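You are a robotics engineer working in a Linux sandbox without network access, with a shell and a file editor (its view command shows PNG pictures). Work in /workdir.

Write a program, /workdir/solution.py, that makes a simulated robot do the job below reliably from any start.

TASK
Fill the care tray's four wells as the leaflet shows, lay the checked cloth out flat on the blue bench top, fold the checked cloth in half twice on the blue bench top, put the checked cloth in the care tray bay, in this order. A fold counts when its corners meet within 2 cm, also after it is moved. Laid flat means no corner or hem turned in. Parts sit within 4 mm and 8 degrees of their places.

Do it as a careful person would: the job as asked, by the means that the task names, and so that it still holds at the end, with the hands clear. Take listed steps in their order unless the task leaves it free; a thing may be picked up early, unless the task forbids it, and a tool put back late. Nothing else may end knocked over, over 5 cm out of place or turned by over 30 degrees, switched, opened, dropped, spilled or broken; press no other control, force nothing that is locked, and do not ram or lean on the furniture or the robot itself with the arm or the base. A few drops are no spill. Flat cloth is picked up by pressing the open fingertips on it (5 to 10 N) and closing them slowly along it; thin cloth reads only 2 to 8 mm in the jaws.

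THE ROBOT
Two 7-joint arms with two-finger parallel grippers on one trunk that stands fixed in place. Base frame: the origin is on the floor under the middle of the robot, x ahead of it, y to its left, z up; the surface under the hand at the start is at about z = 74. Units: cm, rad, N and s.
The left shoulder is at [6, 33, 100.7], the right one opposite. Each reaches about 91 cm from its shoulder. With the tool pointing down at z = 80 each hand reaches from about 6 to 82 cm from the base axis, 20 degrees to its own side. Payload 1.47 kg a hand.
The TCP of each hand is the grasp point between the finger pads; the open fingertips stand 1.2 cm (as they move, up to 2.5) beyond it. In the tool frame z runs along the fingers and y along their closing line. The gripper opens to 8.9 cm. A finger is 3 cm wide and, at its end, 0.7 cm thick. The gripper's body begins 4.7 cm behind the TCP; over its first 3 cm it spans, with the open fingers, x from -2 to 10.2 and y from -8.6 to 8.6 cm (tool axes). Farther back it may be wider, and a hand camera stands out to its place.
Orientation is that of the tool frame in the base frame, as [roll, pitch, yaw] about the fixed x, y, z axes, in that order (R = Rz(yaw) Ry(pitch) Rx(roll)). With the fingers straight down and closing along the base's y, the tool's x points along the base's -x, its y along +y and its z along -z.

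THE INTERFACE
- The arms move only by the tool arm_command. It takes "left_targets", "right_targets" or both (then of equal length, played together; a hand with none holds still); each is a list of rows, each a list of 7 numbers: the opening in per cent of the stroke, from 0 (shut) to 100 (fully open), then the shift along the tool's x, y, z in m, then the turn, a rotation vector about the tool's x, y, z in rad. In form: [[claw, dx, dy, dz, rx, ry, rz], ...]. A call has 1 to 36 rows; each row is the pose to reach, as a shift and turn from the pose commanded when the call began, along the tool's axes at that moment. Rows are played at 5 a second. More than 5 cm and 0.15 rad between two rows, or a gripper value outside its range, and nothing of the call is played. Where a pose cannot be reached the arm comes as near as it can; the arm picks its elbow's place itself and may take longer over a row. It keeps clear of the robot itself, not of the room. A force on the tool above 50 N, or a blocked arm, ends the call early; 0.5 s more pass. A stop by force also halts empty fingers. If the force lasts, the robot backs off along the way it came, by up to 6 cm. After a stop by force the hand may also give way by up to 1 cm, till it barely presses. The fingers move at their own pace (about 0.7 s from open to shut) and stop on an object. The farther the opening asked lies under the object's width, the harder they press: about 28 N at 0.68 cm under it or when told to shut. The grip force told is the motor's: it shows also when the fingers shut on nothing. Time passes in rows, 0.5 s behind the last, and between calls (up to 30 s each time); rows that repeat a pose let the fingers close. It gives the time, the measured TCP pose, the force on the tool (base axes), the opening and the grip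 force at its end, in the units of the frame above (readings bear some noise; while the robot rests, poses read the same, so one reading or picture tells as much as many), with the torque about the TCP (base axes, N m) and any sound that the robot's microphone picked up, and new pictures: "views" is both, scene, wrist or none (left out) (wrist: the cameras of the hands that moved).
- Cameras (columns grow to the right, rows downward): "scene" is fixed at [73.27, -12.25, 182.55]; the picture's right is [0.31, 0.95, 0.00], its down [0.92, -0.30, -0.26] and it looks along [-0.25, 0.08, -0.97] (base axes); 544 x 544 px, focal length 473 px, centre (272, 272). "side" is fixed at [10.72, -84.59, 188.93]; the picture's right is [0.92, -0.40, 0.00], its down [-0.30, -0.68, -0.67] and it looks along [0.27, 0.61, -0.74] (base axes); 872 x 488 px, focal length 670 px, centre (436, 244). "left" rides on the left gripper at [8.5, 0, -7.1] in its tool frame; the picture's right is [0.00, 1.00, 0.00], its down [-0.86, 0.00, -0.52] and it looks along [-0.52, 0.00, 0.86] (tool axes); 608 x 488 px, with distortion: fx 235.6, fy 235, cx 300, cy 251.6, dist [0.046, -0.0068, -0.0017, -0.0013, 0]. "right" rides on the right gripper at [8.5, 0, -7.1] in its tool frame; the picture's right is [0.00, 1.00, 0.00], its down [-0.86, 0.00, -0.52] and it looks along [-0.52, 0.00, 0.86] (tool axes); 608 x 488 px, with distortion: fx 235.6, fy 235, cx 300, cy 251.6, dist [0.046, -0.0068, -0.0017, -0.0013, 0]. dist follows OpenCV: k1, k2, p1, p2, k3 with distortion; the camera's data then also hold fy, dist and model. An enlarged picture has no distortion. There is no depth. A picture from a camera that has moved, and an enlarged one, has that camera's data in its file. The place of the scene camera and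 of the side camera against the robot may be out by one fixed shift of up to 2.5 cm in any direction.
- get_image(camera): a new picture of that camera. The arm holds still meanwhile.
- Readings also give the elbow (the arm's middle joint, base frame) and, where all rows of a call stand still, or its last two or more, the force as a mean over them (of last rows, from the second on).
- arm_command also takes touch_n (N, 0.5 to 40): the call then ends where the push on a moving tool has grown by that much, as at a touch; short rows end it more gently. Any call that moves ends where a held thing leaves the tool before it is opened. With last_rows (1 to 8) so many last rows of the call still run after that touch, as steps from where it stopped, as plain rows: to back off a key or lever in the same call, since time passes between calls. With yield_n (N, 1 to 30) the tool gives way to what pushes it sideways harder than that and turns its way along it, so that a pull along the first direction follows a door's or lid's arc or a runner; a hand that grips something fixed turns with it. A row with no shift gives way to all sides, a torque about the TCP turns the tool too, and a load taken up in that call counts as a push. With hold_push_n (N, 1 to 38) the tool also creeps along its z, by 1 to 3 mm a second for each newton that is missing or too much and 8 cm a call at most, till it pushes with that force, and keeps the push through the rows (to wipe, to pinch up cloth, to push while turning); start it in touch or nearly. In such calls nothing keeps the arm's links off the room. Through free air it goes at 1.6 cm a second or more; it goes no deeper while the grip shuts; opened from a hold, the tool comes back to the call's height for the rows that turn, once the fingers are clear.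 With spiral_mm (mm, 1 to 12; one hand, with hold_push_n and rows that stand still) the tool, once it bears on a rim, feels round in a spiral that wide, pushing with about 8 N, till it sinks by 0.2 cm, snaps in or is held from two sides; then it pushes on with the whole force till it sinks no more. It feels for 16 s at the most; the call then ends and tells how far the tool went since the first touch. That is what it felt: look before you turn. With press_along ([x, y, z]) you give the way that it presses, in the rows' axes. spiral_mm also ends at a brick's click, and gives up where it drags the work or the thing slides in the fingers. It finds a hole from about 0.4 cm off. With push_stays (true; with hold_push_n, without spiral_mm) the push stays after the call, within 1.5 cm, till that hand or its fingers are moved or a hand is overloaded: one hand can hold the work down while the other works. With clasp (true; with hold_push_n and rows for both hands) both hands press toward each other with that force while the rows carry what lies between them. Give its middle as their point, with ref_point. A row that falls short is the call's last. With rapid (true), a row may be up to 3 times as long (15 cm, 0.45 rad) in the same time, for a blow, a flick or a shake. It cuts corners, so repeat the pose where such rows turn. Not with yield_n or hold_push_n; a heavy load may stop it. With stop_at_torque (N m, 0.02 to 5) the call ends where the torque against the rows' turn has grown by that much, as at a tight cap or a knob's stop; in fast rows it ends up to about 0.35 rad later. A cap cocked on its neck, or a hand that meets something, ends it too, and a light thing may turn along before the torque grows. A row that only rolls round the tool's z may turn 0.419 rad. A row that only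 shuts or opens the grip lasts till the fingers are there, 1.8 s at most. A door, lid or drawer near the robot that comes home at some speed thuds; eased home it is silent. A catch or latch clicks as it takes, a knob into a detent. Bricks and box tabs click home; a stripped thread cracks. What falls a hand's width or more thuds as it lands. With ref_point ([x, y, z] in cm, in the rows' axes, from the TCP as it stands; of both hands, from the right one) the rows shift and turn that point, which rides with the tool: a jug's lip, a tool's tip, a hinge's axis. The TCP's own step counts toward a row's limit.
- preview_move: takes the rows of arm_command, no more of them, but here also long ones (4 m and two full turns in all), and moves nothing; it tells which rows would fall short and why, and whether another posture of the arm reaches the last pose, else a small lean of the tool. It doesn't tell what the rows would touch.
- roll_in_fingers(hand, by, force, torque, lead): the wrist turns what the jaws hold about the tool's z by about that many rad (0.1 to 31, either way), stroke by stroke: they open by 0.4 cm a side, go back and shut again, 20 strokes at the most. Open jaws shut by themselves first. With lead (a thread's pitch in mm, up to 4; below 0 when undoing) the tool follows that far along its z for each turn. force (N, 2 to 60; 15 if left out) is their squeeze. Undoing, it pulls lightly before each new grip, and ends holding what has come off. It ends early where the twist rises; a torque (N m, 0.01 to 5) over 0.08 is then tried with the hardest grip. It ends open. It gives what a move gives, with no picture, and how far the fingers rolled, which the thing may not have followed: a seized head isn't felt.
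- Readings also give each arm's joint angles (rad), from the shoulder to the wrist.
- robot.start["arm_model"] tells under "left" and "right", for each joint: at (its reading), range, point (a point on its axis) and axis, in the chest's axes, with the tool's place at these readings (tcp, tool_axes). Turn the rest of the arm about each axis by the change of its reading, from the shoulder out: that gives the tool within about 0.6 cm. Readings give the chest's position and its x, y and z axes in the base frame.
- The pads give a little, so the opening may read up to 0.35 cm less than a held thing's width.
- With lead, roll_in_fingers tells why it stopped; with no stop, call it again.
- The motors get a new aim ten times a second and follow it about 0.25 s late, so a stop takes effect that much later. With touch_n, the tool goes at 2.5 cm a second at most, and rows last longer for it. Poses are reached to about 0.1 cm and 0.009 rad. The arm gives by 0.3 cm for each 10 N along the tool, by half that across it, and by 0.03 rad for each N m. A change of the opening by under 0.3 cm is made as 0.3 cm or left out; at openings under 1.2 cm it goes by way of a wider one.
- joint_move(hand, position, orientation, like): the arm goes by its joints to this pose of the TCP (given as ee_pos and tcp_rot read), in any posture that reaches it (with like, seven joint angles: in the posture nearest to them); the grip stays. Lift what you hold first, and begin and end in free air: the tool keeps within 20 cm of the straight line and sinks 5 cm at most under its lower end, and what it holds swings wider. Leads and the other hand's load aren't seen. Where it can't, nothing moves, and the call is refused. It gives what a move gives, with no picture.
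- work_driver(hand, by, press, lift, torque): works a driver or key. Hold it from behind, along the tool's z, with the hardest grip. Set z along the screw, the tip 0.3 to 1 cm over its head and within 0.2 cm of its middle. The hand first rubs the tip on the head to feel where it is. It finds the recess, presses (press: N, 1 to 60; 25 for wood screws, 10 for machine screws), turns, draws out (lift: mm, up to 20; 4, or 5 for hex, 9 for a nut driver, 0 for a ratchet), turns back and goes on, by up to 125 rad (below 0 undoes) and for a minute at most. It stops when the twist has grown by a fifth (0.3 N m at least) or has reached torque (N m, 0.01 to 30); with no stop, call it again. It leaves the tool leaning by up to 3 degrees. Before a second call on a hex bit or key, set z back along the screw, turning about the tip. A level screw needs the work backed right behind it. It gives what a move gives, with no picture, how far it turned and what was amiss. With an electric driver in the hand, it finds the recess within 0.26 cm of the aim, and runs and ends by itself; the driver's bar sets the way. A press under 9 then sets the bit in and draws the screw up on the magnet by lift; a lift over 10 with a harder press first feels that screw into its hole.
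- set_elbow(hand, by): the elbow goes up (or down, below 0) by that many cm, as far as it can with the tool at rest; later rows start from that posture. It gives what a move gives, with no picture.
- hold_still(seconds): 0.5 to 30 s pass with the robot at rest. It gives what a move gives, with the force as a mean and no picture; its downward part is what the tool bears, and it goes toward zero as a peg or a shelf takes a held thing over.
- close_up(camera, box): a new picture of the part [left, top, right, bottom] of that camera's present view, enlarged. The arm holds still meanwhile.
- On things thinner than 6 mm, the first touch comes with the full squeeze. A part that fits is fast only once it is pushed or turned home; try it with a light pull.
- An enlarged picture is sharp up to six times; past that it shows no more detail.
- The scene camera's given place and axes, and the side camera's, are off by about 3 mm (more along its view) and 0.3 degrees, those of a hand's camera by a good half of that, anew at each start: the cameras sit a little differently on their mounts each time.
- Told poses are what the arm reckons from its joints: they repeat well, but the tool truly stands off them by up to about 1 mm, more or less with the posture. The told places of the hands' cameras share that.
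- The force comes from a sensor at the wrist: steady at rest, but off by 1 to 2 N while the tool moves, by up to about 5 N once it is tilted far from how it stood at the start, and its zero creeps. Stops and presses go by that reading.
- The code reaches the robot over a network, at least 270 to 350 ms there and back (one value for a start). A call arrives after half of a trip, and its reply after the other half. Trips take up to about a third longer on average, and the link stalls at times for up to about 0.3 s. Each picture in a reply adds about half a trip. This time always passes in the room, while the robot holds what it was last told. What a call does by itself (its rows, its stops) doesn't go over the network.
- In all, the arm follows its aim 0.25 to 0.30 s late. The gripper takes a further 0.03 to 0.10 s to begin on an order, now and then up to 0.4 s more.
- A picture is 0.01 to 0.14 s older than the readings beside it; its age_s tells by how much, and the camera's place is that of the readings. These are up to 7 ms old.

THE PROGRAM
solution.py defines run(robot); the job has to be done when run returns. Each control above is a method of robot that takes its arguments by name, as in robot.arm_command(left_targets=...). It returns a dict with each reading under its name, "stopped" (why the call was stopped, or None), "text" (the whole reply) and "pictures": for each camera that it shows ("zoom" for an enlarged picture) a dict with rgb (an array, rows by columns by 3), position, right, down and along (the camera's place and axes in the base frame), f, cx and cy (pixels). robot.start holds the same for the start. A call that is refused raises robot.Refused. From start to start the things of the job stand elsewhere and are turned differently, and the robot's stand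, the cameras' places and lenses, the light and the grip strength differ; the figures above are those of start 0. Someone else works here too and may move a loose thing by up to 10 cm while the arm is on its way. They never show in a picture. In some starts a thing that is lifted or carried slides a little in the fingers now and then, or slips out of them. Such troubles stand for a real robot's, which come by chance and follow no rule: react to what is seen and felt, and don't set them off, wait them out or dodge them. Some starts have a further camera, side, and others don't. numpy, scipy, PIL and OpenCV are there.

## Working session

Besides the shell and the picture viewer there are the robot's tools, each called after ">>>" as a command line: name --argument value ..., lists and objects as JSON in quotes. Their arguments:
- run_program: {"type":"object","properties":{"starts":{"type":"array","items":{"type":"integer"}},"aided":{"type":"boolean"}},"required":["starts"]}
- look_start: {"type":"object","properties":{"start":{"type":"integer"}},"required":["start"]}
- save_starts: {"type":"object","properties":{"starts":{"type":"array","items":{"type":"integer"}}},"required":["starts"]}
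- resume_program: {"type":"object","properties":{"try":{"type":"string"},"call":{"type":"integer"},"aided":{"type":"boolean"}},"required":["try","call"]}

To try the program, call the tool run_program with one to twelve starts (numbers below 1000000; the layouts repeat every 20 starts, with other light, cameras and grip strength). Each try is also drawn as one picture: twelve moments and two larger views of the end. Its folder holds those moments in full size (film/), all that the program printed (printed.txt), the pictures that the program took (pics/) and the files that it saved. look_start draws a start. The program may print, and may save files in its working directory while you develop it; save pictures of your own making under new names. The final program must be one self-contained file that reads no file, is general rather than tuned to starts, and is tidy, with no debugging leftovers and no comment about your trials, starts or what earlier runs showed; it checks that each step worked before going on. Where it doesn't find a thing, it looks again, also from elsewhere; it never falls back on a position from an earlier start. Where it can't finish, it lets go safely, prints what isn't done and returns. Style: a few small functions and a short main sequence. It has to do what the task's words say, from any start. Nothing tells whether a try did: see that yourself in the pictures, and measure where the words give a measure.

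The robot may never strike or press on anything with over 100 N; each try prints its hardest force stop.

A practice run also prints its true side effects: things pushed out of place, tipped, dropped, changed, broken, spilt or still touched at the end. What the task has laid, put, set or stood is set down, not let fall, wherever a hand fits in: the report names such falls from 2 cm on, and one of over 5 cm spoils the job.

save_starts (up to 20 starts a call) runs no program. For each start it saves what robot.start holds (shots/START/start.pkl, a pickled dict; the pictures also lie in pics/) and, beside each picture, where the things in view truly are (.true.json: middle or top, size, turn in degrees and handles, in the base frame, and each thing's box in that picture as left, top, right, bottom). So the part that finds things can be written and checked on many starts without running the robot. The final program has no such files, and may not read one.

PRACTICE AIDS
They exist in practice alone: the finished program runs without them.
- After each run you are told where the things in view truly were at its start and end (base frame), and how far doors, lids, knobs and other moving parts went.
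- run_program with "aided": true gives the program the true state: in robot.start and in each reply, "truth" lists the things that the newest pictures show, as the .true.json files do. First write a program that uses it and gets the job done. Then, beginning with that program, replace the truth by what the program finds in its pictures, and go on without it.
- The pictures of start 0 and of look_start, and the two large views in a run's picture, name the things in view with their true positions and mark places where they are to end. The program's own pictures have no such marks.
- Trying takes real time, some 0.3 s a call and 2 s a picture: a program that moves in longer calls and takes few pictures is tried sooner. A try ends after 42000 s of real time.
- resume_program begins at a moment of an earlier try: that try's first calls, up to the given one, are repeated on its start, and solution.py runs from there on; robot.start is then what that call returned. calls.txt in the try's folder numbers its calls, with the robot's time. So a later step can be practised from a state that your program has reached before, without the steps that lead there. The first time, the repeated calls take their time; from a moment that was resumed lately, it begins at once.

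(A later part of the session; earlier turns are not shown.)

```bash
cd /workdir && cat src/m5_cloth.py src/m7_fold.py
```

```text
# ---------------------------------------------------------------- seeing the cloth

CLOTH = 33.4         # the length of a hem
CHECK = CLOTH / 12   # from one red check to the next
FIRST_CHECK = 0.85   # from two of the hems to the first red check; from the other two it is half a period more
SCRAP = 0.05         # a patch under this share of the cloth is taken for something else
TRACE = 0.25         # between the points of an outline

# A place on a hem: the directions along the hem and into the cloth, the kinds (+1 or -1) of that hem and, at a
# corner, of the hem that runs inward, and how sure all this is.
Hold = namedtuple("Hold", "xy along inward kind side sure")


def cloth_mask(warm, green, light, glare, seen, on_tray, cell):
    """The cloth among the places seen. Its pale checks are told from worn paint by the edges round them."""
    seen = ndimage.binary_erosion(seen, iterations=3)
    unlike = warm - 0.15 * light - green
    bench = seen & (unlike < 0.08)
    if bench.any():
        unlike += np.where(glare, 4, 0.6) * np.maximum(light - np.percentile(light[bench], 97), 0) * (warm > 0.1)
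    unlike_wood = np.minimum(0.87 - warm - 2.5 * green + 0.28 * np.minimum(light, 0), 0.8 * (light + warm / 2 - green / 3 + 1.35))
    unlike[on_tray] = np.minimum(unlike, unlike_wood)[on_tray]
    checked = seen & (disc_mean(seen & (green < -0.17) & (light > -2.2), 2.7, cell) > 0.005)
    marks = np.zeros(seen.shape, np.int32)
    marks[ndimage.binary_erosion(~checked | (unlike < 0.08), border_value=1)] = 1
    marks[ndimage.binary_erosion(checked & (unlike > 0.33), iterations=2)] = 2
    tones = np.dstack([np.minimum(unlike, 0.45), 0.4 * light, 0 * light])
    cv2.watershed(np.clip(128 + 150 * tones, 0, 255).astype(np.uint8), marks)
    mask = largest(disc_mean(marks == 2, 0.3, cell) > 0.4)
    return ndimage.binary_fill_holes(disc_mean(disc_mean(mask, 1, cell) > 0.001, 1, cell) > 0.999)


class Cloth:
    """The cloth's outline and checks, as one picture shows them."""

    def __init__(self, view, places, tray, near_edge):
        height = 0.2 + BAY_FLOOR * (tray.distance(places) < 0)
        warm, green, light = (cv2.GaussianBlur(tint, (0, 0), 1) for tint in view.tints(places, height))
        colours = view.colours(places, height)
        seen = (colours.max(2) > 0) & (tray.distance(places, BLOCK, BLOCK_HALF) > 0) & (places[..., 0] > near_edge - 1.5)
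        self.places, self.cell = places, cell_of(places)
        self.red = (warm / 4 - green).astype(np.float32)
        mask = cloth_mask(warm, green, light, colours[..., 1] > 246, seen, tray.distance(places) < 1.5, self.cell)
        self.depth = ndimage.distance_transform_edt(mask) * self.cell
        self.share = mask.sum() * (self.cell / CLOTH) ** 2
        if self.share > SCRAP:
            self.centre = places[mask].mean(0)
            rim = max(cv2.findContours(mask.astype(np.uint8), cv2.RETR_EXTERNAL, cv2.CHAIN_APPROX_NONE)[0], key=len)
            rim = ndimage.gaussian_filter1d(places[rim[:, 0, 1], rim[:, 0, 0]], 2, axis=0, mode="wrap")
            run = np.r_[0, np.cumsum(np.linalg.norm(np.diff(rim, axis=0), axis=1))]
            self.outline = np.c_[tuple(np.interp(np.arange(0, run[-1], TRACE), run, values) for values in rim.T)]

    def inside(self, xy, depth):
        """The nearest place that lies so deep within the outline."""
        places = self.places[self.depth >= min(depth, self.depth.max())]
        return places[np.argmin(np.linalg.norm(places - xy, axis=1))]

    def stretch(self, index, start, end):
        """The outline from so many cm past one of its points to so many."""
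        steps = np.round(np.linspace(start, end, round(abs(end - start) / TRACE) + 1) / TRACE).astype(int)
        return self.outline.take(index + steps, axis=0, mode="wrap")

    def hem_match(self, origin, along, inward, depth):
        """Near +1 or -1 if the checks lie as they do beside a hem of that kind, else near 0."""
        ahead, deep = np.meshgrid(0.2 + np.arange(0, 2, 1 / 16) * CHECK, 0.2 + np.arange(0, depth, 1 / 16) * CHECK)
        cells = (origin + ahead[..., None] * along + deep[..., None] * inward - self.places[0, 0]) / self.cell
        red = cv2.remap(self.red, cells[..., ::-1].astype(np.float32), None, cv2.INTER_LINEAR)
        return float(np.mean(red * np.cos(2 * np.pi * (deep - FIRST_CHECK) / CHECK)) / (0.42 * red.std() + 0.002))

    def tips(self, span=3):
        """The outline's sharp points: their index and the angle there."""
        before, after = (np.roll(self.outline, round(way * span / TRACE), axis=0) - self.outline for way in (1, -1))
        angles = np.degrees(np.arctan2(cross(after, before), (after * before).sum(1))) % 360
        sharp = (angles == ndimage.minimum_filter1d(angles, round(span / TRACE), mode="wrap")) & (angles < 135)
        return [(index, angles[index]) for index in np.flatnonzero(sharp)]

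    def corner(self, index):
        """The two holds at a sharp point of the outline, one for each of its hems."""
        (a, first), (b, second) = (line_through(self.stretch(index, way * 0.75, way * 4)) for way in (1, -1))
        xy = self.outline[index]
        if cross(first, second) > 0.5:
            xy = a + first * cross(b - a, second) / cross(first, second)
        one, other = self.hem_match(xy, first, second, 2), self.hem_match(xy, second, first, 2)
        sure = min(abs(one), abs(other), 1) * ramp(abs(first @ second), 0.6, 0.25) * ramp(length(xy - self.outline[index]), 1.4, 0.7)
        return (Hold(xy, first, second, np.sign(one), np.sign(other), sure),
                Hold(xy, second, first, np.sign(other), np.sign(one), sure))

    def hem_end(self, index, way, kind):
        """Follows a hem from a corner. The farthest hold on it, and how far along that is."""
        found = None, 0
        for run in np.arange(4, CLOTH - 3):
            middle, along = line_through(self.stretch(index, way * (run - CHECK), way * (run + CHECK)))
            inward = turned(along, 90 * way)
            match = kind * self.hem_match(middle - CHECK * along, along, inward, 1)
            if match > 0.6:
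                found = Hold(middle, -along, inward, kind, 0, min(match, 1)), run
            elif run > found[1] + 4:
                break
        return found

    def oblong(self):
        """The corners of the four straight sides that fit the outline, and how far each is from the cloth."""
        box = cv2.boxPoints(cv2.minAreaRect(self.outline.astype(np.float32))).astype(float)
        sides = []
        for a, b in zip(box, np.roll(box, -1, axis=0)):
            share, off = (self.outline - a) @ (b - a) / length(b - a) ** 2, np.abs(cross(self.outline - a, unit(b - a)))
            near = (np.abs(share - 0.5) < 0.42) & (off < 2.5)
            sides.append(line_through(self.outline[near]) if near.sum() > 20 else (a, unit(b - a)))
        corners = np.array([a + u * cross(b - a, v) / cross(u, v) for (a, u), (b, v) in zip(sides[-1:] + sides, sides)])
        return corners, np.linalg.norm(self.outline[:, None] - corners, axis=2).min(0)

    def bluntness(self):
        """For each corner of the oblong: above 0 if the cloth is turned in there, so that it falls short and has no point."""
        corners, gaps = self.oblong()
        nearest = np.linalg.norm(self.outline[:, None] - corners, axis=2).argmin(0)
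        points = [(self.stretch(index, -2, 2)[[0, -1]].mean(0) - self.outline[index]) @ unit(corners.mean(0) - corner)
                  for index, corner in zip(nearest, corners)]
        return gaps - points + 0.12

    def has_size(self, times, leeway=1.0):
        """Whether the outline is as long and as wide as that of the cloth folded in half so many times."""
        corners, gaps = self.oblong()
        opposite = np.linalg.norm(corners - np.roll(corners, 1, axis=0), axis=1).reshape(2, 2)
        excess = opposite[:, np.argsort(opposite.sum(0))] - CLOTH / np.array([(1, 1), (2, 1), (2, 2)][times])
        if times == 0:
            return self.share > 0.97 and excess.min() > -1.1 and excess.mean(0).min() > -0.6 and gaps.max() < 4.2
        return (self.share * 2 ** times > 1 - 0.08 * leeway and -1.3 * leeway < excess.min()
                and excess.max() < (1.1 + 0.3 * times) * leeway and gaps.max() < 1.8 * leeway)

    def evenness(self):
        """How evenly the checks run on over the whole top layer, both ways; a pleat breaks their beat."""
        places, red = self.places[self.depth > 1.2], self.red[self.depth > 1.2]
        red = (red - red.mean()) / red.std()
        return min(max(abs(np.mean(red * np.exp(2j * np.pi * places @ heading(angle_of(side) + slant) / CHECK)))
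                       for slant in range(-6, 7)) for side in np.diff(self.oblong()[0][:3], axis=0))

    def lies_folded(self, times):
        """Whether the cloth lies folded in half so many times; for none, whether it lies flat."""
        return self.has_size(times) and (self.bluntness().max() < 0 if times == 0 else times == 1 or self.evenness() > 0.31)


def cross(a, b):
    return a[..., 0] * b[..., 1] - a[..., 1] * b[..., 0]


def line_through(points):
    """The middle of some points, and the direction in which they run."""
    middle = points.mean(0)
    along = np.linalg.svd(points - middle)[2][0]
    return middle, along * np.sign(along @ (points[-1] - points[0]) + 1e-9)


# ---------------------------------------------------------------- folding the cloth and putting it away

# The fingertips' course over the tray's left wall: how far to the left of the bay's middle, and how high.
INTO_THE_BAY = ((19, 7), (2, 7), (-4, 3.1), (-6.5, 1.9))


def middle_lines(cloth):
    """The two lines that halve an oblong cloth, each by its ends, the shorter one first."""
    corners = cloth.oblong()[0]
    middles = (corners + np.roll(corners, 1, axis=0)) / 2
    return sorted((middles[::2], middles[1::2]), key=lambda ends: length(ends[0] - ends[1]))


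def first_fold_plans(things, cloth):
    """The first fold is laid aslant, to leave both arms room at the short line of the second."""
    for (a, b), turn in product(middle_lines(cloth), (90, -90)):
        along = unit(b - a)
        pinches = (Pinch(xy, angle_of(along) + turn, 45) for xy in (a + 2 * along, b - 2 * along))
        yield from pair_plans(things, *pinches, FIRST_FOLD, (60, -60, 53, -53))


def second_fold_plans(things, cloth, crease_side):
    """The second fold is laid with its crease toward the robot."""
    hems, crease = sorted(middle_lines(cloth)[0], key=lambda xy: xy @ heading(crease_side))
    along = unit(crease - hems)
    for facing in angle_of(along) + np.array([90, -90]):
        pinches = Pinch(crease - 1.6 * along, facing, 55), Pinch(hems + 1.8 * along, facing, 55, 20 * along)
        yield from (plan for plan in pair_plans(things, *pinches, SECOND_FOLD, (15, 0, 30)) if heading(plan.direction)[0] < 0)


def spread(rig, things):
    """Works on the cloth till it lies flat where it can be folded, and returns it."""
    spreader = Spreader()
    for _ in range(30):
        cloth = look_at_cloth(rig, things)
        if not spreader.smooth(rig, things, cloth):
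            if cloth.lies_folded(0) and first_possible(rig, first_fold_plans(things, cloth)):
                return cloth
            spreader.lift(rig, things, cloth)
    raise Undone("the cloth does not lie flat")


def fold(rig, things, cloth, crease_side=None):
    """Lifts the cloth by its middle line, so that its halves hang together, and lays it down.
    Returns it and which way its new crease faces."""
    first = crease_side is None
    for _ in range(4):
        plan = first_possible(rig, first_fold_plans(things, cloth) if first else second_fold_plans(things, cloth, crease_side))
        if not plan:
            break
        done = relay(rig, things, plan)
        if DEBUG: say('FOLD%d' % (2 - first) + ('' if done else ' FAILED'), plan.direction); folded(rig, plan)
        cloth = look_at_cloth(rig, things)
        if done and cloth.lies_folded(1 if first else 2):
            return cloth, plan.direction
        if not cloth.lies_folded(0 if first else 1):
            break
    raise Undone("the cloth is not folded")


def towing(course, ahead):
    """The spots that tow the folded cloth along a course of places and heights, the hand turning as the cloth does."""
    way, tail = [], course[0][:2] - 9 * ahead
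    for a, b in zip(course, course[1:]):
        for point in np.linspace(a, b, int(length(b - a) / 2) + 2)[1:]:
            ahead = unit(point[:2] - tail)
            tail = point[:2] - 9 * ahead
            way.append(spot(point, point[2], angle_of(ahead) + 90, 0, -20 * ahead))
    return way


def tow(rig, things, cloth, crease_side):
    """Closes the right hand on the middle of the crease, with one finger beyond it, and draws the cloth over the wall
    into the bay, its layers lying on each other all the way. Returns which way the crease then faces."""
    crease, opposite = max((ends[::order] for ends in middle_lines(cloth) for order in (1, -1)),
                           key=lambda ends: ends[0] @ heading(crease_side))
    outward = unit(crease - opposite)
    crease = crease + outward * max((xy - crease) @ outward for xy in cloth.outline if abs(cross(xy - crease, outward)) < 2)
    bite, half = 3.1, 2.1
    grasp = reaching("right", spot(crease + (half - bite) * outward, 0.9, angle_of(outward) + 90, jaws(2 * half), -4 * outward), True)
    course = [np.r_[crease - bite * outward, height] for height in (1, 4)]
    course += [np.r_[things.tray.place(BAY + (-0.3, aside)), height] for aside, height in INTO_THE_BAY]
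    if not can_pinch(things, "right", grasp):
        raise Undone("the folded cloth cannot be taken")
    if rig.move({"right": [grasp + [0, 0, 15, 0, 0, 0, 0]]}) and pinch_up(rig, {"right": grasp}, 4, -half * outward, push=9):
        if not rig.move({"right": towing(course, outward)}, step=2.5):
            lower(rig, "right", 1.9)
        crease_side = rig.at("right")[3] - 90
        things.cloth = rig.at("right")[:2] - 6 * heading(crease_side)
        if DEBUG: info(rig, ['right'], 'stow'); say('TOW', rig.opening('right'))
    let_go(rig, ["right"], 30)
    return crease_side


def stow(rig, things, cloth, crease_side):
    """Takes the folded cloth to the bay. If the jaws do not get all its layers, these lie too loosely in each other."""
    for _ in range(3):
        park(rig, "left")
        survey(rig, things)
        crease_side = tow(rig, things, cloth, crease_side)
        before, cloth = cloth, look_at_cloth(rig, things)
        if not cloth.lies_folded(2):
            break
        if things.tray.distance(cloth.outline, BAY, BAY_HALF).max() < 0.3:
            return
        if things.free_bench(cloth.outline).min() < -1 or length(cloth.centre - before.centre) < 2.5:
            break
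    raise Undone("the cloth does not lie folded in the bay")


def put_cloth_away(rig, things):
    for attempts_left in reversed(range(6)):
        try:
            cloth = spread(rig, things)
            cloth, crease_side = fold(rig, things, cloth)
            cloth, crease_side = fold(rig, things, cloth, crease_side)
            return stow(rig, things, cloth, crease_side)
        except Undone as undone:
            if DEBUG: say('UNDONE')
            if not attempts_left:
                raise Trouble(undone)


# ---------------------------------------------------------------- the job

def fill_tray(rig, things):
    for part in PARTS:
        if part not in things.placed:
            fill_well(rig, things, part)


def run(robot):
    rig, things = Rig(robot), Things()
    try:
        park(rig, "left")
        survey(rig, things)
        calibrate(rig, things)
        fill_tray(rig, things)
        if DEBUG: say('filled', _n[0], rig.now['t'])
        put_cloth_away(rig, things)
        things.placed = {part for part in PARTS if seated(rig, things, part)}
        if DEBUG: say('SEATED', len(things.placed))
        fill_tray(rig, things)
        print("Done: the wells are filled and the folded cloth lies in the bay.")
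    except (Trouble, robot.Refused) as trouble:
        print("Not done:", trouble)
        if DEBUG: say('TROUBLE', trouble)
    for hand in HANDS:
        if rig.is_gripping(hand):
            lower(rig, hand, 1.5)
            let_go(rig, [hand], 80)
        park(rig, hand)
```

```bash
cd /workdir && cat src/m6_spread.py
```

```text
# ---------------------------------------------------------------- lifting and laying the cloth

PARKED = {"left": spot((30, 52), 25, 40, 45), "right": spot((38, -42), 25, -15, 45)}

# Where a hand pinches, which way from there is to lead when the cloth is laid, and the jaws' opening. A hand that takes
# the foot of a sloping ridge leans up the slope; as the ridge is levelled, it draws back and stays lower than the other.
Pinch = namedtuple("Pinch", "xy facing opening slope", defaults=[np.zeros(2)])

# A hand's way leads over the cloth, onto it, up, over to the laying's course, out to the full width and along it.
Plan = namedtuple("Plan", "merit ways middle direction laying")
OVER, ONTO, UP, HIGH, ACROSS, TAUT, READY = range(7)
RIDGE = 7.5          # how high a pinch is lifted straight up
PLY = 0.117          # what each thickness of cloth adds to the jaws' opening

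# A manner of laying held cloth down. The course is that of the fingertips: how far ahead of the laid cloth's
# middle, how high, and how far the wrist leads. The cover is the bench that it takes: how far ahead and to each side.
# The pace is the way gone in one row, and the jaws let go by opening to so many per cent.
Laying = namedtuple("Laying", "course cover pace release")
BY_TIP = Laying(((-23, 47, 0), (-23, 45, 0), (22, 3, 0), (24, 0.6, 0)), ((-26, 8), (0, 17), (27, 3)), 2, 45)
SPREADING = ((-23.5, 36, 0), (-23.5, 32, 0), (-10.5, 24, 0), (10.5, 4, 0), (13.5, 3, 0), (13.5, 0.4, 0))
BY_EDGE = Laying(SPREADING, ((-17, 15), (0, 22), (17, 17)), 2, 45)
BY_HEM = Laying(SPREADING, ((-22, 17), (0, 20), (17, 17)), 2, 45)
FIRST_FOLD = Laying(((-15, 20, 0), (-15, 17, 0), (-7, 12.5, 10), (4, 2.3, 25), (7, 1.3, 25)), ((-11, 17), (9, 17)), 2, 30)
SECOND_FOLD = Laying(((-15, 20, 15), (-15, 17, 15), (-7, 8, 20), (4, 2.2, 25), (8, 1.5, 25)), ((-15, 10), (10, 10)), 14, 30)


def park(rig, hand):
    if length(rig.at(hand)[:3] - PARKED[hand][:3]) > 3:
        rise(rig, hand, 18)
        rig.swing(hand, PARKED[hand]) or rig.move({hand: [PARKED[hand]]})


def look_at_cloth(rig, things):
    """The cloth as seen from over its middle. The search begins where it is expected."""
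    for centre in (things.cloth, *CLOTH_LOOKOUTS):
        for _ in range(3):
            hand, other = HANDS[::-1] if length(centre - SHOULDER["right"][:2]) < 78 else HANDS
            park(rig, other)
            rise(rig, hand, 18)
            outward, tilt = bearing(hand, centre), np.clip(length(centre - SHOULDER[hand][:2]) - 12, 15, 31)
            rig.swing(hand, vantage(centre + 0.8 * (20 - tilt) * heading(outward), 35, outward, 100, tilt))
            view = snapshot(rig, hand, centre, 32)
            things.note_bench(view, centre)
            cloth = Cloth(view, grid(centre, 32, 0.1), things.tray, things.near_edge)
            if cloth.share <= SCRAP:
                break
            things.cloth = cloth.centre
            if length(cloth.centre - centre) < 7:
                if DEBUG: show(rig, cloth, things)
                return cloth
            centre = cloth.centre
    raise Trouble("the cloth is not to be seen")


def winding(hand, way):
    """How far the wrist winds up along a way whose yaws run on without a jump."""
    turns = np.array([s[3] - bearing(hand, s) for s in way])
    return np.abs(turns - turns[0] + wrap(turns[0])).max()


def room_along(things, hand, way):
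    return min(things.room(hand_points(reaching(hand, s))) for s in way)


def best_way_round(things, hand, way, liking, settled=None):
    """The half turn, if any, that keeps a wrist from its stop and gives the hand most room, as far as its way is settled."""
    def merit(turn):
        turned_way = way + [0, 0, 0, turn, 0, 0, 0]
        room = room_along(things, hand, turned_way[:settled])
        return min(room - 1, 0, (160 - winding(hand, turned_way)) / 4) - liking * turn / 180 - winding(hand, turned_way) / 1000

    turn = max((0, 180), key=merit)
    return turn, merit(turn)


def home_of(things):
    """The middle of the part of the bench where both hands work best."""
    return np.array([max(48, things.near_edge + 20), max(things.tray.centre[1] + 42, 4)])


def best_middle(things, laying, courses, direction):
    """Where to lay the cloth for the most room and reach to spare, and a merit for that place."""
    home = home_of(things)
    middles = grid(home, 18, 1.5).reshape(-1, 2)
    cover = turned([(ahead, way * side) for ahead, side in laying.cover for way in (-1, 1)], direction)
    margins = [things.free_bench(middles[:, None] + cover).min(1) - 1]
    for hand, course in courses.items():
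        for s in [*course[1:], *np.linspace(course[-3], course[-1], 4)[1:3]]:
            leaning = s.copy()
            leaning[5:] += (15 if s[2] < 5 else 30 - length(s[5:])) * heading(bearing(hand, s[:2] + home))
            margins.append(0.6 * reach_left(hand, leaning, middles))
            if s[2] < 25:
                margins.append(things.room(hand_points(s) + np.c_[middles, np.zeros(len(middles))][:, None]) - 1)
        margins.append(0.6 * (41.5 - reach_left(hand, course[-1], middles)) + 1.5)
        if laying is FIRST_FOLD:
            next_pinch = 7 * heading(direction) * SIDE[hand] * np.sign(heading(direction)[1])
            margins.append(0.6 * reach_left(hand, spot(next_pinch, 0.5, 0, 0), middles) - 0.5)
    upright = np.min([reach_left(hand, course[-1], middles) for hand, course in courses.items()], axis=0)
    merits = np.minimum(np.min(margins, axis=0), 1.5) + 0.25 * np.minimum(upright, 1) - 0.05 * np.linalg.norm(middles - home, axis=1)
    return middles[np.argmax(merits)], merits.max()


def can_pinch(things, hand, s):
    return (reach_left(hand, s)[0] > 0 and things.room(hand_points(s)) > 0
            and s[0] > things.near_edge + 1.5 and s[1] < things.left_edge - 1.5)


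def hands_clear(ways):
    """Whether two hands keep clear of each other at each spot of their ways."""
    return len(ways) == 1 or all(spatial.distance.cdist(hand_points(a), hand_points(b)).min() > 1.2
                                 for a, b in zip(*ways.values()))


def plans(things, pinches, laying, facing, directions, merit=0, width=None):
    """Plans to pinch the cloth and lay it with its facing side toward each of some directions."""
    centre = np.mean([pinch.xy for pinch in pinches.values()], axis=0)
    span = np.ptp([pinch.xy @ heading(facing + 90) for pinch in pinches.values()])
    width = span if width is None else width
    height = min(laying.course[0][1], 20 if span else np.inf)
    for rank, direction in enumerate(directions):
        ways, worth = {}, merit - 0.15 * rank
        for hand, (xy, own, opening, slope) in pinches.items():
            side = np.sign(round((xy - centre) @ heading(facing + 90)))
            yaw, aside = facing + 90 * side, side * max(14 - span / 2, 0) * heading(facing + 90)
            first, lower_by = yaw + wrap(own - facing), 0.06 * length(slope)
            way = [spot(xy + aside, 16, first, opening), spot(xy + 0.07 * slope, 0.5, first, opening, slope),
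                   spot(xy, RIDGE - lower_by, first, 0), spot(xy, height - lower_by, yaw, 0)]
            for apart, (ahead, high, lead) in [(min(span, width), laying.course[0])] + [(width, p) for p in laying.course]:
                way.append(spot(home_of(things) + turned((ahead, side * apart / 2), direction), max(high - lower_by, min(high, 0.8)),
                                yaw + wrap(direction - facing), 0, -lead * heading(direction)))
            way = np.array(way)
            turn, ease = best_way_round(things, hand, way[ONTO:], 0.4 * abs(side) + 9 * (0 < span < 24), settled=1)
            way[:, 3] += turn
            way[ONTO] = reaching(hand, way[ONTO], level=True)
            way[ACROSS:, :2] -= home_of(things)
            ways[hand], worth = way, worth + ease - 0.1 * length(way[ONTO, 5:] - slope)
        middle, room = best_middle(things, laying, {hand: way[TAUT:] for hand, way in ways.items()}, direction)
        for way in ways.values():
            way[ACROSS:, :2] += middle
        if room > -4 and hands_clear(ways) and all(
                can_pinch(things, hand, way[ONTO]) and winding(hand, way) < 170 for hand, way in ways.items()):
            yield Plan(worth + room, ways, middle, direction, laying)


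def pair_plans(things, a, b, laying, slants, merit=0, width=None):
    """Plans for two pinches, with either hand at the first. They lay the cloth at each of some slants
    from the course that has the hands side by side."""
    for hands in (HANDS, HANDS[::-1]):
        pinches = dict(zip(hands, (a, b)))
        pair = angle_of(pinches["left"].xy - pinches["right"].xy)
        awkward = abs(wrap(pair - 90 - np.mean([bearing(hand, pinch.xy) for hand, pinch in pinches.items()])))
        across = 1 if wrap(pair - angle_of(heading(a.facing) + heading(b.facing))) > 0 else -1
        if awkward < 105:
            yield from plans(things, pinches, laying, pair - 90 * across,
                             90 - 90 * across + np.array(slants), merit - (awkward / 80) ** 2, width)


def first_possible(rig, choices):
    """The best of some plans that the arms can follow, with an idle hand out of the way, or None."""
    ranked = sorted(choices, key=lambda plan: -plan.merit)
    for plan in islice((plan for plan in ranked if hands_clear(rig.paths(plan.ways, 4, 12))), 8):
        for hand in set(HANDS) - set(plan.ways):
            park(rig, hand)
        if rig.can_move(plan.ways):
            if DEBUG: print('  plan merit %.1f' % plan.merit, plan.middle.round(), plan.direction, {h: np.round(w[[1, 4, -1]][:, [0, 1, 3]]).tolist() for h, w in plan.ways.items()})
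            return plan
    return None


def holding(rig, hands, plies=1):
    return all(rig.opening(hand) > (plies - 0.5) * PLY for hand in hands)


def closing(rig, spots, drift):
    """For each hand, the spots in which its fingers close along the bench while it drifts by so much."""
    return {hand: [spot(s[:2] + np.array(drift) * (1 - grip / s[4]), rig.at(hand)[2], s[3], grip, s[5:])
                   for grip in [s[4]] * 5 + list(np.arange(s[4] - 7, 14, -7)) + [0] * 4] for hand, s in spots.items()}


def unpinch(rig, spots, drift=(0, 0)):
    """Opens the fingers while they press on the cloth, which smooths their pleats out again."""
    rig.play({hand: path[:2:-1] for hand, path in closing(rig, spots, drift).items()}, hold_push_n=4)
    rig.move({hand: [rig.shifted(hand, up=4)] for hand in spots}, step=2)


def pinch_up(rig, spots, plies=1, drift=(0, 0), push=6):
    """Presses the open fingertips on the cloth and closes them along it. True if each hand then holds enough."""
    if not rig.move({hand: [s + [0, 0, 3, 0, 0, 0, 0]] for hand, s in spots.items()}):
        return False
    rig.move({hand: [s] for hand, s in spots.items()}, step=0.5, touch_n=5)
    rig.play(closing(rig, spots, drift), hold_push_n=push)
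    rig.move({hand: [rig.shifted(hand, up=0.3)] for hand in spots}, rest=2)
    if DEBUG: info(rig, spots, 'pinch')
    if holding(rig, spots, plies):
        return True
    unpinch(rig, spots, drift)
    return False


def pinch_doubled(rig, spots):
    """Pinches a doubled cloth at its crease and lifts that. Both layers then rise in a ridge that runs to the open side,
    between the fingers of the other hand, which close on it. A ridge that they do not get is smoothed out again."""
    (first, crease), (second, hems) = spots.items()
    if not (rig.move({hand: [s + [0, 0, 6, 0, 0, 0, 0]] for hand, s in spots.items()})
            and pinch_up(rig, {first: crease}, plies=3)):
        return False
    shutting = [spot(hems[:2], 1.2, hems[3], grip, hems[5:]) for grip in (hems[4], 30, 0, 0, 0)]
    for heights in ((3, RIDGE), (RIDGE, RIDGE + 1.5)):
        lifting = [spot(crease[:2], height, crease[3], 0, crease[5:]) for height in heights]
        if rig.move({first: lifting, second: shutting[:1] * 2}, step=1.2) and holding(rig, [first]):
            rig.play({second: shutting})
            if DEBUG: info(rig, spots, 'doubled')
            if holding(rig, [second], plies=4) and not holding(rig, [second], plies=9):
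                return True
    rig.move({hand: [spot(s[:2], 0.5, s[3], 0, s[5:])] for hand, s in spots.items()}, step=0.5, touch_n=5)
    unpinch(rig, spots)
    return False


def lower(rig, hand, height):
    rig.move({hand: [rig.shifted(hand, up=height - rig.at(hand)[2])]}, step=0.5, touch_n=5)


def let_go(rig, hands, opening=45):
    rig.move({hand: [rig.shifted(hand, grip=opening)] for hand in hands}, rest=1)
    rig.move({hand: [rig.shifted(hand, -8 * rig.pose(hand)[1][:2, 2], 8)] for hand in hands}, step=2)


def put_down(rig, ways):
    """Lays whatever still hangs from the hands on the bench, along the rest of their ways if they can."""
    if any(holding(rig, [hand]) for hand in ways):
        stage = READY if rig.at(next(iter(ways)))[2] > 15 else -2
        if not any(rig.move({hand: way[first:] for hand, way in ways.items()}, step=2) for first in (stage, -2)):
            for hand in ways:
                lower(rig, hand, 1.5)
    let_go(rig, ways)


def relay(rig, things, plan):
    """Pinches the cloth, lifts it and lays it down. True if all went as planned."""
    ways = plan.ways

    def follow(first, last, **options):
        return rig.move({hand: way[first:last] for hand, way in ways.items()}, **options) and holding(rig, ways)

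    follow(OVER, ONTO)
    take = pinch_doubled if plan.laying is SECOND_FOLD else pinch_up
    if not take(rig, {hand: way[ONTO] for hand, way in ways.items()}):
        let_go(rig, ways)
        return False
    things.cloth = plan.middle
    done = follow(UP, TAUT, step=2.5)
    if done and all(length(way[TAUT] - way[ACROSS]) > 0.2 for way in ways.values()):
        if not follow(TAUT, READY, step=0.4, touch_n=4):
            for hand, way in ways.items():
                way[TAUT:, :2] += rig.at(hand)[:2] - way[TAUT, :2] + 0.7 * unit(way[ACROSS, :2] - way[TAUT, :2])
    done = done and follow(READY, READY + 1, step=3, rest=3)
    if DEBUG: cc(rig, 'hang'); info(rig, ways)
    done = done and follow(READY + 1, None, step=plan.laying.pace, rest=1, rapid=plan.laying.pace > 5)
    if done:
        let_go(rig, ways, plan.laying.release)
    else:
        put_down(rig, ways)
    return done


# ---------------------------------------------------------------- spreading the cloth

SQUARE_ON = (0, 15, -15, 30, -30)
MENDS = 2            # how often a tucked corner is worked on before the cloth is turned over

# Two holds on one hem, and the length of hem between them.
Hem = namedtuple("Hem", "merit a b run")


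def hems_of(cloth):
    """The hems that run between two corners, or from one corner as far as they can be followed."""
    corners = [(index, cloth.corner(index)) for index, _ in cloth.tips()]
    corners = [(index, holds) for index, holds in corners if holds[0].sure > 0.55]
    for a, b in combinations([hold for _, holds in corners for hold in holds], 2):
        join = unit(b.xy - a.xy)
        fit = min(a.along @ join, -b.along @ join)
        if a.kind == b.kind and a.side != b.side and fit > 0 and 20 < length(b.xy - a.xy) < CLOTH + 1.5:
            same_face = cross(a.along, a.inward) * cross(b.along, b.inward) < 0
            yield Hem(1 + a.sure + b.sure + fit - 2 * (not same_face), a, b, CLOTH - 0.2)
    for index, holds in corners:
        for way, hold in zip((1, -1), holds):
            end, run = cloth.hem_end(index, way, hold.kind)
            if end and length(end.xy - hold.xy) > 17:
                yield Hem(hold.sure + run / CLOTH, hold, end, run)


def hem_plans(things, cloth, hem, turn_over=False):
    """Plans to lift the cloth by a hem. Where corners may lie on each other, a deeper pinch takes the upper one."""
    inset = 5 if hem.b.side and cloth.share < 0.58 else 1.7
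    pinches = (Pinch(hold.xy + 3.2 * hold.inward + inset * abs(hold.side) * hold.along,
                     angle_of(hold.inward if turn_over else -hold.inward), 45) for hold in (hem.a, hem.b))
    return pair_plans(things, *pinches, BY_HEM, SQUARE_ON, hem.merit, hem.run - inset * (1 + abs(hem.b.side)))


def edge_plans(things, cloth):
    """Plans to lift the cloth by the ends of a long side of its outline, so that all other folds fall open."""
    hull = cv2.approxPolyDP(cv2.convexHull(cloth.outline.astype(np.float32)), 2, True)[:, 0]
    for a, b in zip(hull, np.roll(hull, 1, axis=0)):
        ends = [cloth.inside(end, 2.5) for end in (a, b)]
        span, outward = length(ends[0] - ends[1]), angle_of(ends[0] - ends[1]) + 90
        outward += 180 * (heading(outward) @ (a + b - 2 * cloth.centre) < 0)
        if 16 < span < 40:
            yield from pair_plans(things, *(Pinch(end, outward, 45) for end in ends), BY_EDGE, SQUARE_ON[:3],
                                  -abs(span - 27) / 5, min(span + 10, 38))


def tip_pinches(cloth, inset):
    """Places to lift the cloth by one hand, the best first: true corners, other sharp points, its middle."""
    pinches = [(-9, Pinch(cloth.inside(cloth.centre, 4), facing, 50)) for facing in (0, 90)]
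    for index, angle in cloth.tips():
        xy, sure = cloth.outline[index], cloth.corner(index)[0].sure
        inward = unit(cloth.stretch(index, -4, 4).mean(0) - xy)
        pinches.append((2 * ramp(sure, 0.5, 0.9) - angle / 100 - 0.02 * xy[0], Pinch(xy + inset * inward, angle_of(-inward), 50)))
    return [pinch for _, pinch in sorted(pinches, key=lambda pair: -pair[0])]


def tip_plans(things, cloth, layered):
    """Plans to lift the cloth by one hand. Where layers end together, a deeper pinch takes the upper one."""
    for pinch in tip_pinches(cloth, 5.5 if layered else 3.3):
        yield chain(*(plans(things, {hand: pinch}, BY_TIP, pinch.facing, (90, 70, 110, 270, 250, 290)) for hand in HANDS))


def wipe(rig, things, ends, outward, distance):
    """Strokes two corners outward and draws the cloth their way, which pulls its curls and pleats flat.
    The stroke is as long as there is room for. False if there is none."""
    ends = ends[np.argsort(-ends[:, 1])]
    wider = 0.4 + np.clip((CLOTH - length(ends[0] - ends[1])) / 2 - 0.2, 0, 2)
    for stroke in np.arange(distance, 1, -1):
        ways = {}
        for hand, corner, other in zip(HANDS, ends, ends[::-1]):
            along = unit(other - corner)
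            way = np.array([spot(corner - back * outward + aside * along, height, angle_of(-along), 0) for back, aside, height
                            in ((3.5, 3.5, 14), (3.5, 3.5, 0.7), (1.2, 1.5, 0.5), (1.2 - stroke, 1.5 - wider, 0.5))])
            way[:, 3] += best_way_round(things, hand, way, 0.4)[0]
            ways[hand] = way
        if (things.free_bench(ends + (stroke - 1.2) * outward).min() > -0.5 and hands_clear(rig.paths(ways, 4, 12))
                and all(room_along(things, hand, way) > 0.3 for hand, way in ways.items())):
            break
    else:
        return False
    if rig.move({hand: way[:2] for hand, way in ways.items()}):
        rig.move({hand: way[2:3] for hand, way in ways.items()}, step=0.7)
        rig.play({hand: [reaching(hand, way[2] + share * (way[3] - way[2]))
                         for share in (0, 0, 0, 0.15, 0.3, 0.5, 0.7, 0.85, 1, 1)] for hand, way in ways.items()}, hold_push_n=4)
        if DEBUG: info(rig, ways, 'wipe'); say('WIPE', stroke)
    rig.move({hand: [rig.shifted(hand, up=8)] for hand in ways}, step=3)
    return True


def mending_ways(things, hand, corner, inward, gap):
    """Ways to lift a corner by its diagonal, set it down farther out and stroke it back in, each with another bite."""
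    deep = 2 * max(gap - 1.3, 0)
    for bite, slant in ((4.6, 0), (5.3, 15), (4.2, -20)):
        way = np.array([spot(corner + (bite + deep - out) * inward, height, angle_of(-inward) + slant, grip) for out, height, grip in (
            (0, 14, 45), (0, 0.5, 45), (0, 2.5 + deep, 0), (1.5 + deep, 2.5 + deep, 0), (1.5, 0.3, 0), (-0.3, 0.3, 45))])
        way[:, 3] += best_way_round(things, hand, way, 0)[0]
        way[1:] = [reaching(hand, s, level=True) for s in way[1:]]
        if all(can_pinch(things, hand, s) for s in way[1:]):
            yield way


def mend(rig, things, corner, inward, gap):
    """Rolls out the tip of a corner that is tucked under by a gap. False if there is no room for that."""
    hand, other = sorted(HANDS, key=lambda hand: length(corner - SHOULDER[hand][:2] - 30 * heading(0)))
    ways = list(mending_ways(things, hand, corner, inward, gap))
    if not ways:
        return False
    park(rig, other)
    for way, push in zip(ways, (6, 9, 9)):
        if rig.move({hand: way[:1]}) and pinch_up(rig, {hand: way[1]}, push=push):
            rig.move({hand: way[2:5]}, step=1)
            unpinch(rig, {hand: way[5]}, -1.8 * inward)
            break
    let_go(rig, [hand])
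    return True


class Spreader:
    """Opens the cloth out step by step, and remembers what the last steps did."""

    def __init__(self):
        self.wipes, self.missed, self.held = [], [], []
        self.widest, self.stuck, self.mends = 0, 0, 0

    def is_new(self, plan):
        """False for a plan that pinches where pinches have just failed, or where the cloth was last held in vain.
        A fold that stayed in a wide open cloth also stays when that is held by the opposite side."""
        pinches = [way[ONTO, :2] for way in plan.ways.values()]
        if self.stuck and self.widest > 0.65 and len(pinches) == len(self.held) == 2:
            if abs(unit(np.subtract(*pinches)) @ unit(np.subtract(*self.held))) > 0.7:
                return False
        tried = [(places, 3) for places in self.missed] + [(self.held, 10)] * (self.stuck > 0 or len(self.held) == 1)
        return not any(spatial.distance.cdist(pinches, places).min(1).max() < reach
                       for places, reach in tried if len(places) == len(pinches))

    def smooth(self, rig, things, cloth):
        """Wipes or mends a cloth that is nearly flat. False if neither is due."""
        corners, gaps = cloth.oblong()
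        while self.wipes and cloth.share > 0.86:
            direction, distance = self.wipes.pop(0)
            ends = np.argsort(corners @ heading(direction))[2:]
            if gaps[ends].max() > 2.6:
                break
            if wipe(rig, things, corners[ends], unit(corners[ends].mean(0) - corners.mean(0)), distance):
                return True
        self.wipes = []
        worst = np.argmax(cloth.bluntness())
        inward = unit(corners.mean(0) - corners[worst])
        if (self.mends < MENDS and cloth.has_size(0) and not cloth.lies_folded(0)
                and mend(rig, things, corners[worst], inward, gaps[worst])):
            if DEBUG: say('MEND', gaps[worst].round(1))
            away = 180 * (inward[0] < 0)
            self.mends, self.wipes = self.mends + 1, [(away, 4), (away + 180, 2)]
            return True
        return False

    def choices(self, things, cloth, turn_over):
        """Groups of plans, the best first: by two hands while that opens the cloth wider, else by one."""
        hems = sorted(hems_of(cloth), key=lambda hem: -hem.merit)
        if turn_over:
            tuck = cloth.oblong()[0][np.argmax(cloth.bluntness())]
            yield from (hem_plans(things, cloth, hem, turn_over) for hem in hems
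                        if min(length(hem.a.xy - tuck), length(hem.b.xy - tuck)) > 10)
        if self.stuck < 3:
            yield from (hem_plans(things, cloth, hem) for hem in hems)
            yield edge_plans(things, cloth)
        yield from tip_plans(things, cloth, layered=len(self.held) == 1 or cloth.has_size(2, leeway=3))

    def lift(self, rig, things, cloth):
        """Lifts the cloth and lays it down once; upside down if a small tuck will not come out."""
        if not self.missed:
            self.stuck = 0 if cloth.share > self.widest + 0.04 else self.stuck + 1
            self.widest = max(self.widest, cloth.share)
        turn_over = cloth.share > 0.93 and (self.stuck > 0 or self.mends == MENDS)
        if turn_over:
            self.widest, self.stuck = 0, 0
        for choices in self.choices(things, cloth, turn_over):
            plan = first_possible(rig, filter(self.is_new, choices))
            if plan:
                done = relay(rig, things, plan)
                if DEBUG: say(('TIP' if len(plan.ways) == 1 else ('FLIP' if turn_over else 'HEM') if plan.laying is BY_HEM else 'EDGE') + ('' if done else ' FAILED'), plan.direction)
                self.widest, self.mends = self.widest * (plan.laying is not BY_TIP), 0
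                if done:
                    self.wipes = [(plan.direction + 180, 6), (plan.direction, 2)] * (plan.laying is not BY_TIP)
                    self.held = [way[-1, :2] for way in plan.ways.values()]
                self.missed = [] if done else self.missed[-2:] + [[way[ONTO, :2] for way in plan.ways.values()]]
                return
        if DEBUG: say('NOPLAN')
        self.missed, self.held, self.stuck = [], [], 0
        survey(rig, things)
```

```bash
cd /workdir && cat dev/look1.py dev/t_sv3.py && python3 dev/look1.py 6 320 103_129:{183,205,222,244,261,279,297,317,372,390,408,426,437,455,509,526,548}; ls runs | tail -15; cat runs/103_start129/printed.txt | head -c 2500
```

```text
import sys; sys.path.insert(0,'/workdir/dev')
from t_cloth import *
def mk(d):
    v=View.__new__(View); v.__dict__.update(d); v.rgb=v.rgb.astype(np.float32); return v
def get(a):
    r,c=a.split(':'); r=r.replace('_','_start')
    return [l for l in pickle.load(open(f'/workdir/runs/{r}/looks.pkl','rb')) if l['call']==int(c)][0]
if __name__=='__main__':
    ims=[]; cols=int(sys.argv[1]); w=int(sys.argv[2])
    for a in sys.argv[3:]:
        l=get(a); ims.append(draw(mk(l['pic']),np.array(l['centre']),23,a,l['true'],l.get('tray',((0,-200),0))))
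    sheet(ims,cols,w)
from t_sv import *
T={}; bad=0; t=time.process_time(); k=0
for n,i,v,c,b in surveys('103','096'):
    th=T.setdefault(n,Things()); th.note_bench(v,c); tr=find_tray(v,c,PARTS if i>190 else ()); k+=1
    e=th.near_edge-b[0]+34.5
    if tr is None or length(tr.centre-b-(-16.4,-33))>0.5 or tr.turn or abs(e-.5)>.5: print(n,i,c,b,tr and ((tr.centre-b-(-16.4,-33)).round(1),tr.turn),round(e,1))
print(k,(time.process_time()-t)/k)
100_start118
101_start109
102_start109
103_start114
103_start115
103_start117
103_start119
103_start120
103_start121
103_start122
103_start123
103_start124
103_start129
103_start136
103_start138
filled 70 144.5; 75: 25% TIP 90; 94: 40% EDGE 180; 114: 48% EDGE 180; 134: 45% EDGE FAILED 0; 150: 53% EDGE FAILED 0; 166: 54% HEM 0; 183: 91% WIPE 6; 194: 96% WIPE 2; 205: 96% HEM 0; 222: 92% WIPE 6; 233: 97% WIPE 2; 244: 97% FLIP 180; 261: 82% HEM 0; 279: 81% TIP 90; 297: 45% TIP 90; 317: 48% TIP 90; 336: 55% HEM 180; 354: 50% EDGE 0; 372: 85% HEM 0; 390: 83% HEM 180; 408: 85% EDGE 195; 426: 88% WIPE 6; 437: 96% HEM 180; 455: 85% TIP 90; 473: 45% EDGE 0; 491: 56% HEM 180; 509: 82% HEM 0; 526: 86% WIPE 6; 537: 89% WIPE 2; 548: 89% HEM 180; UNDONE; 566: 83% TROUBLE debug cap; 
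```

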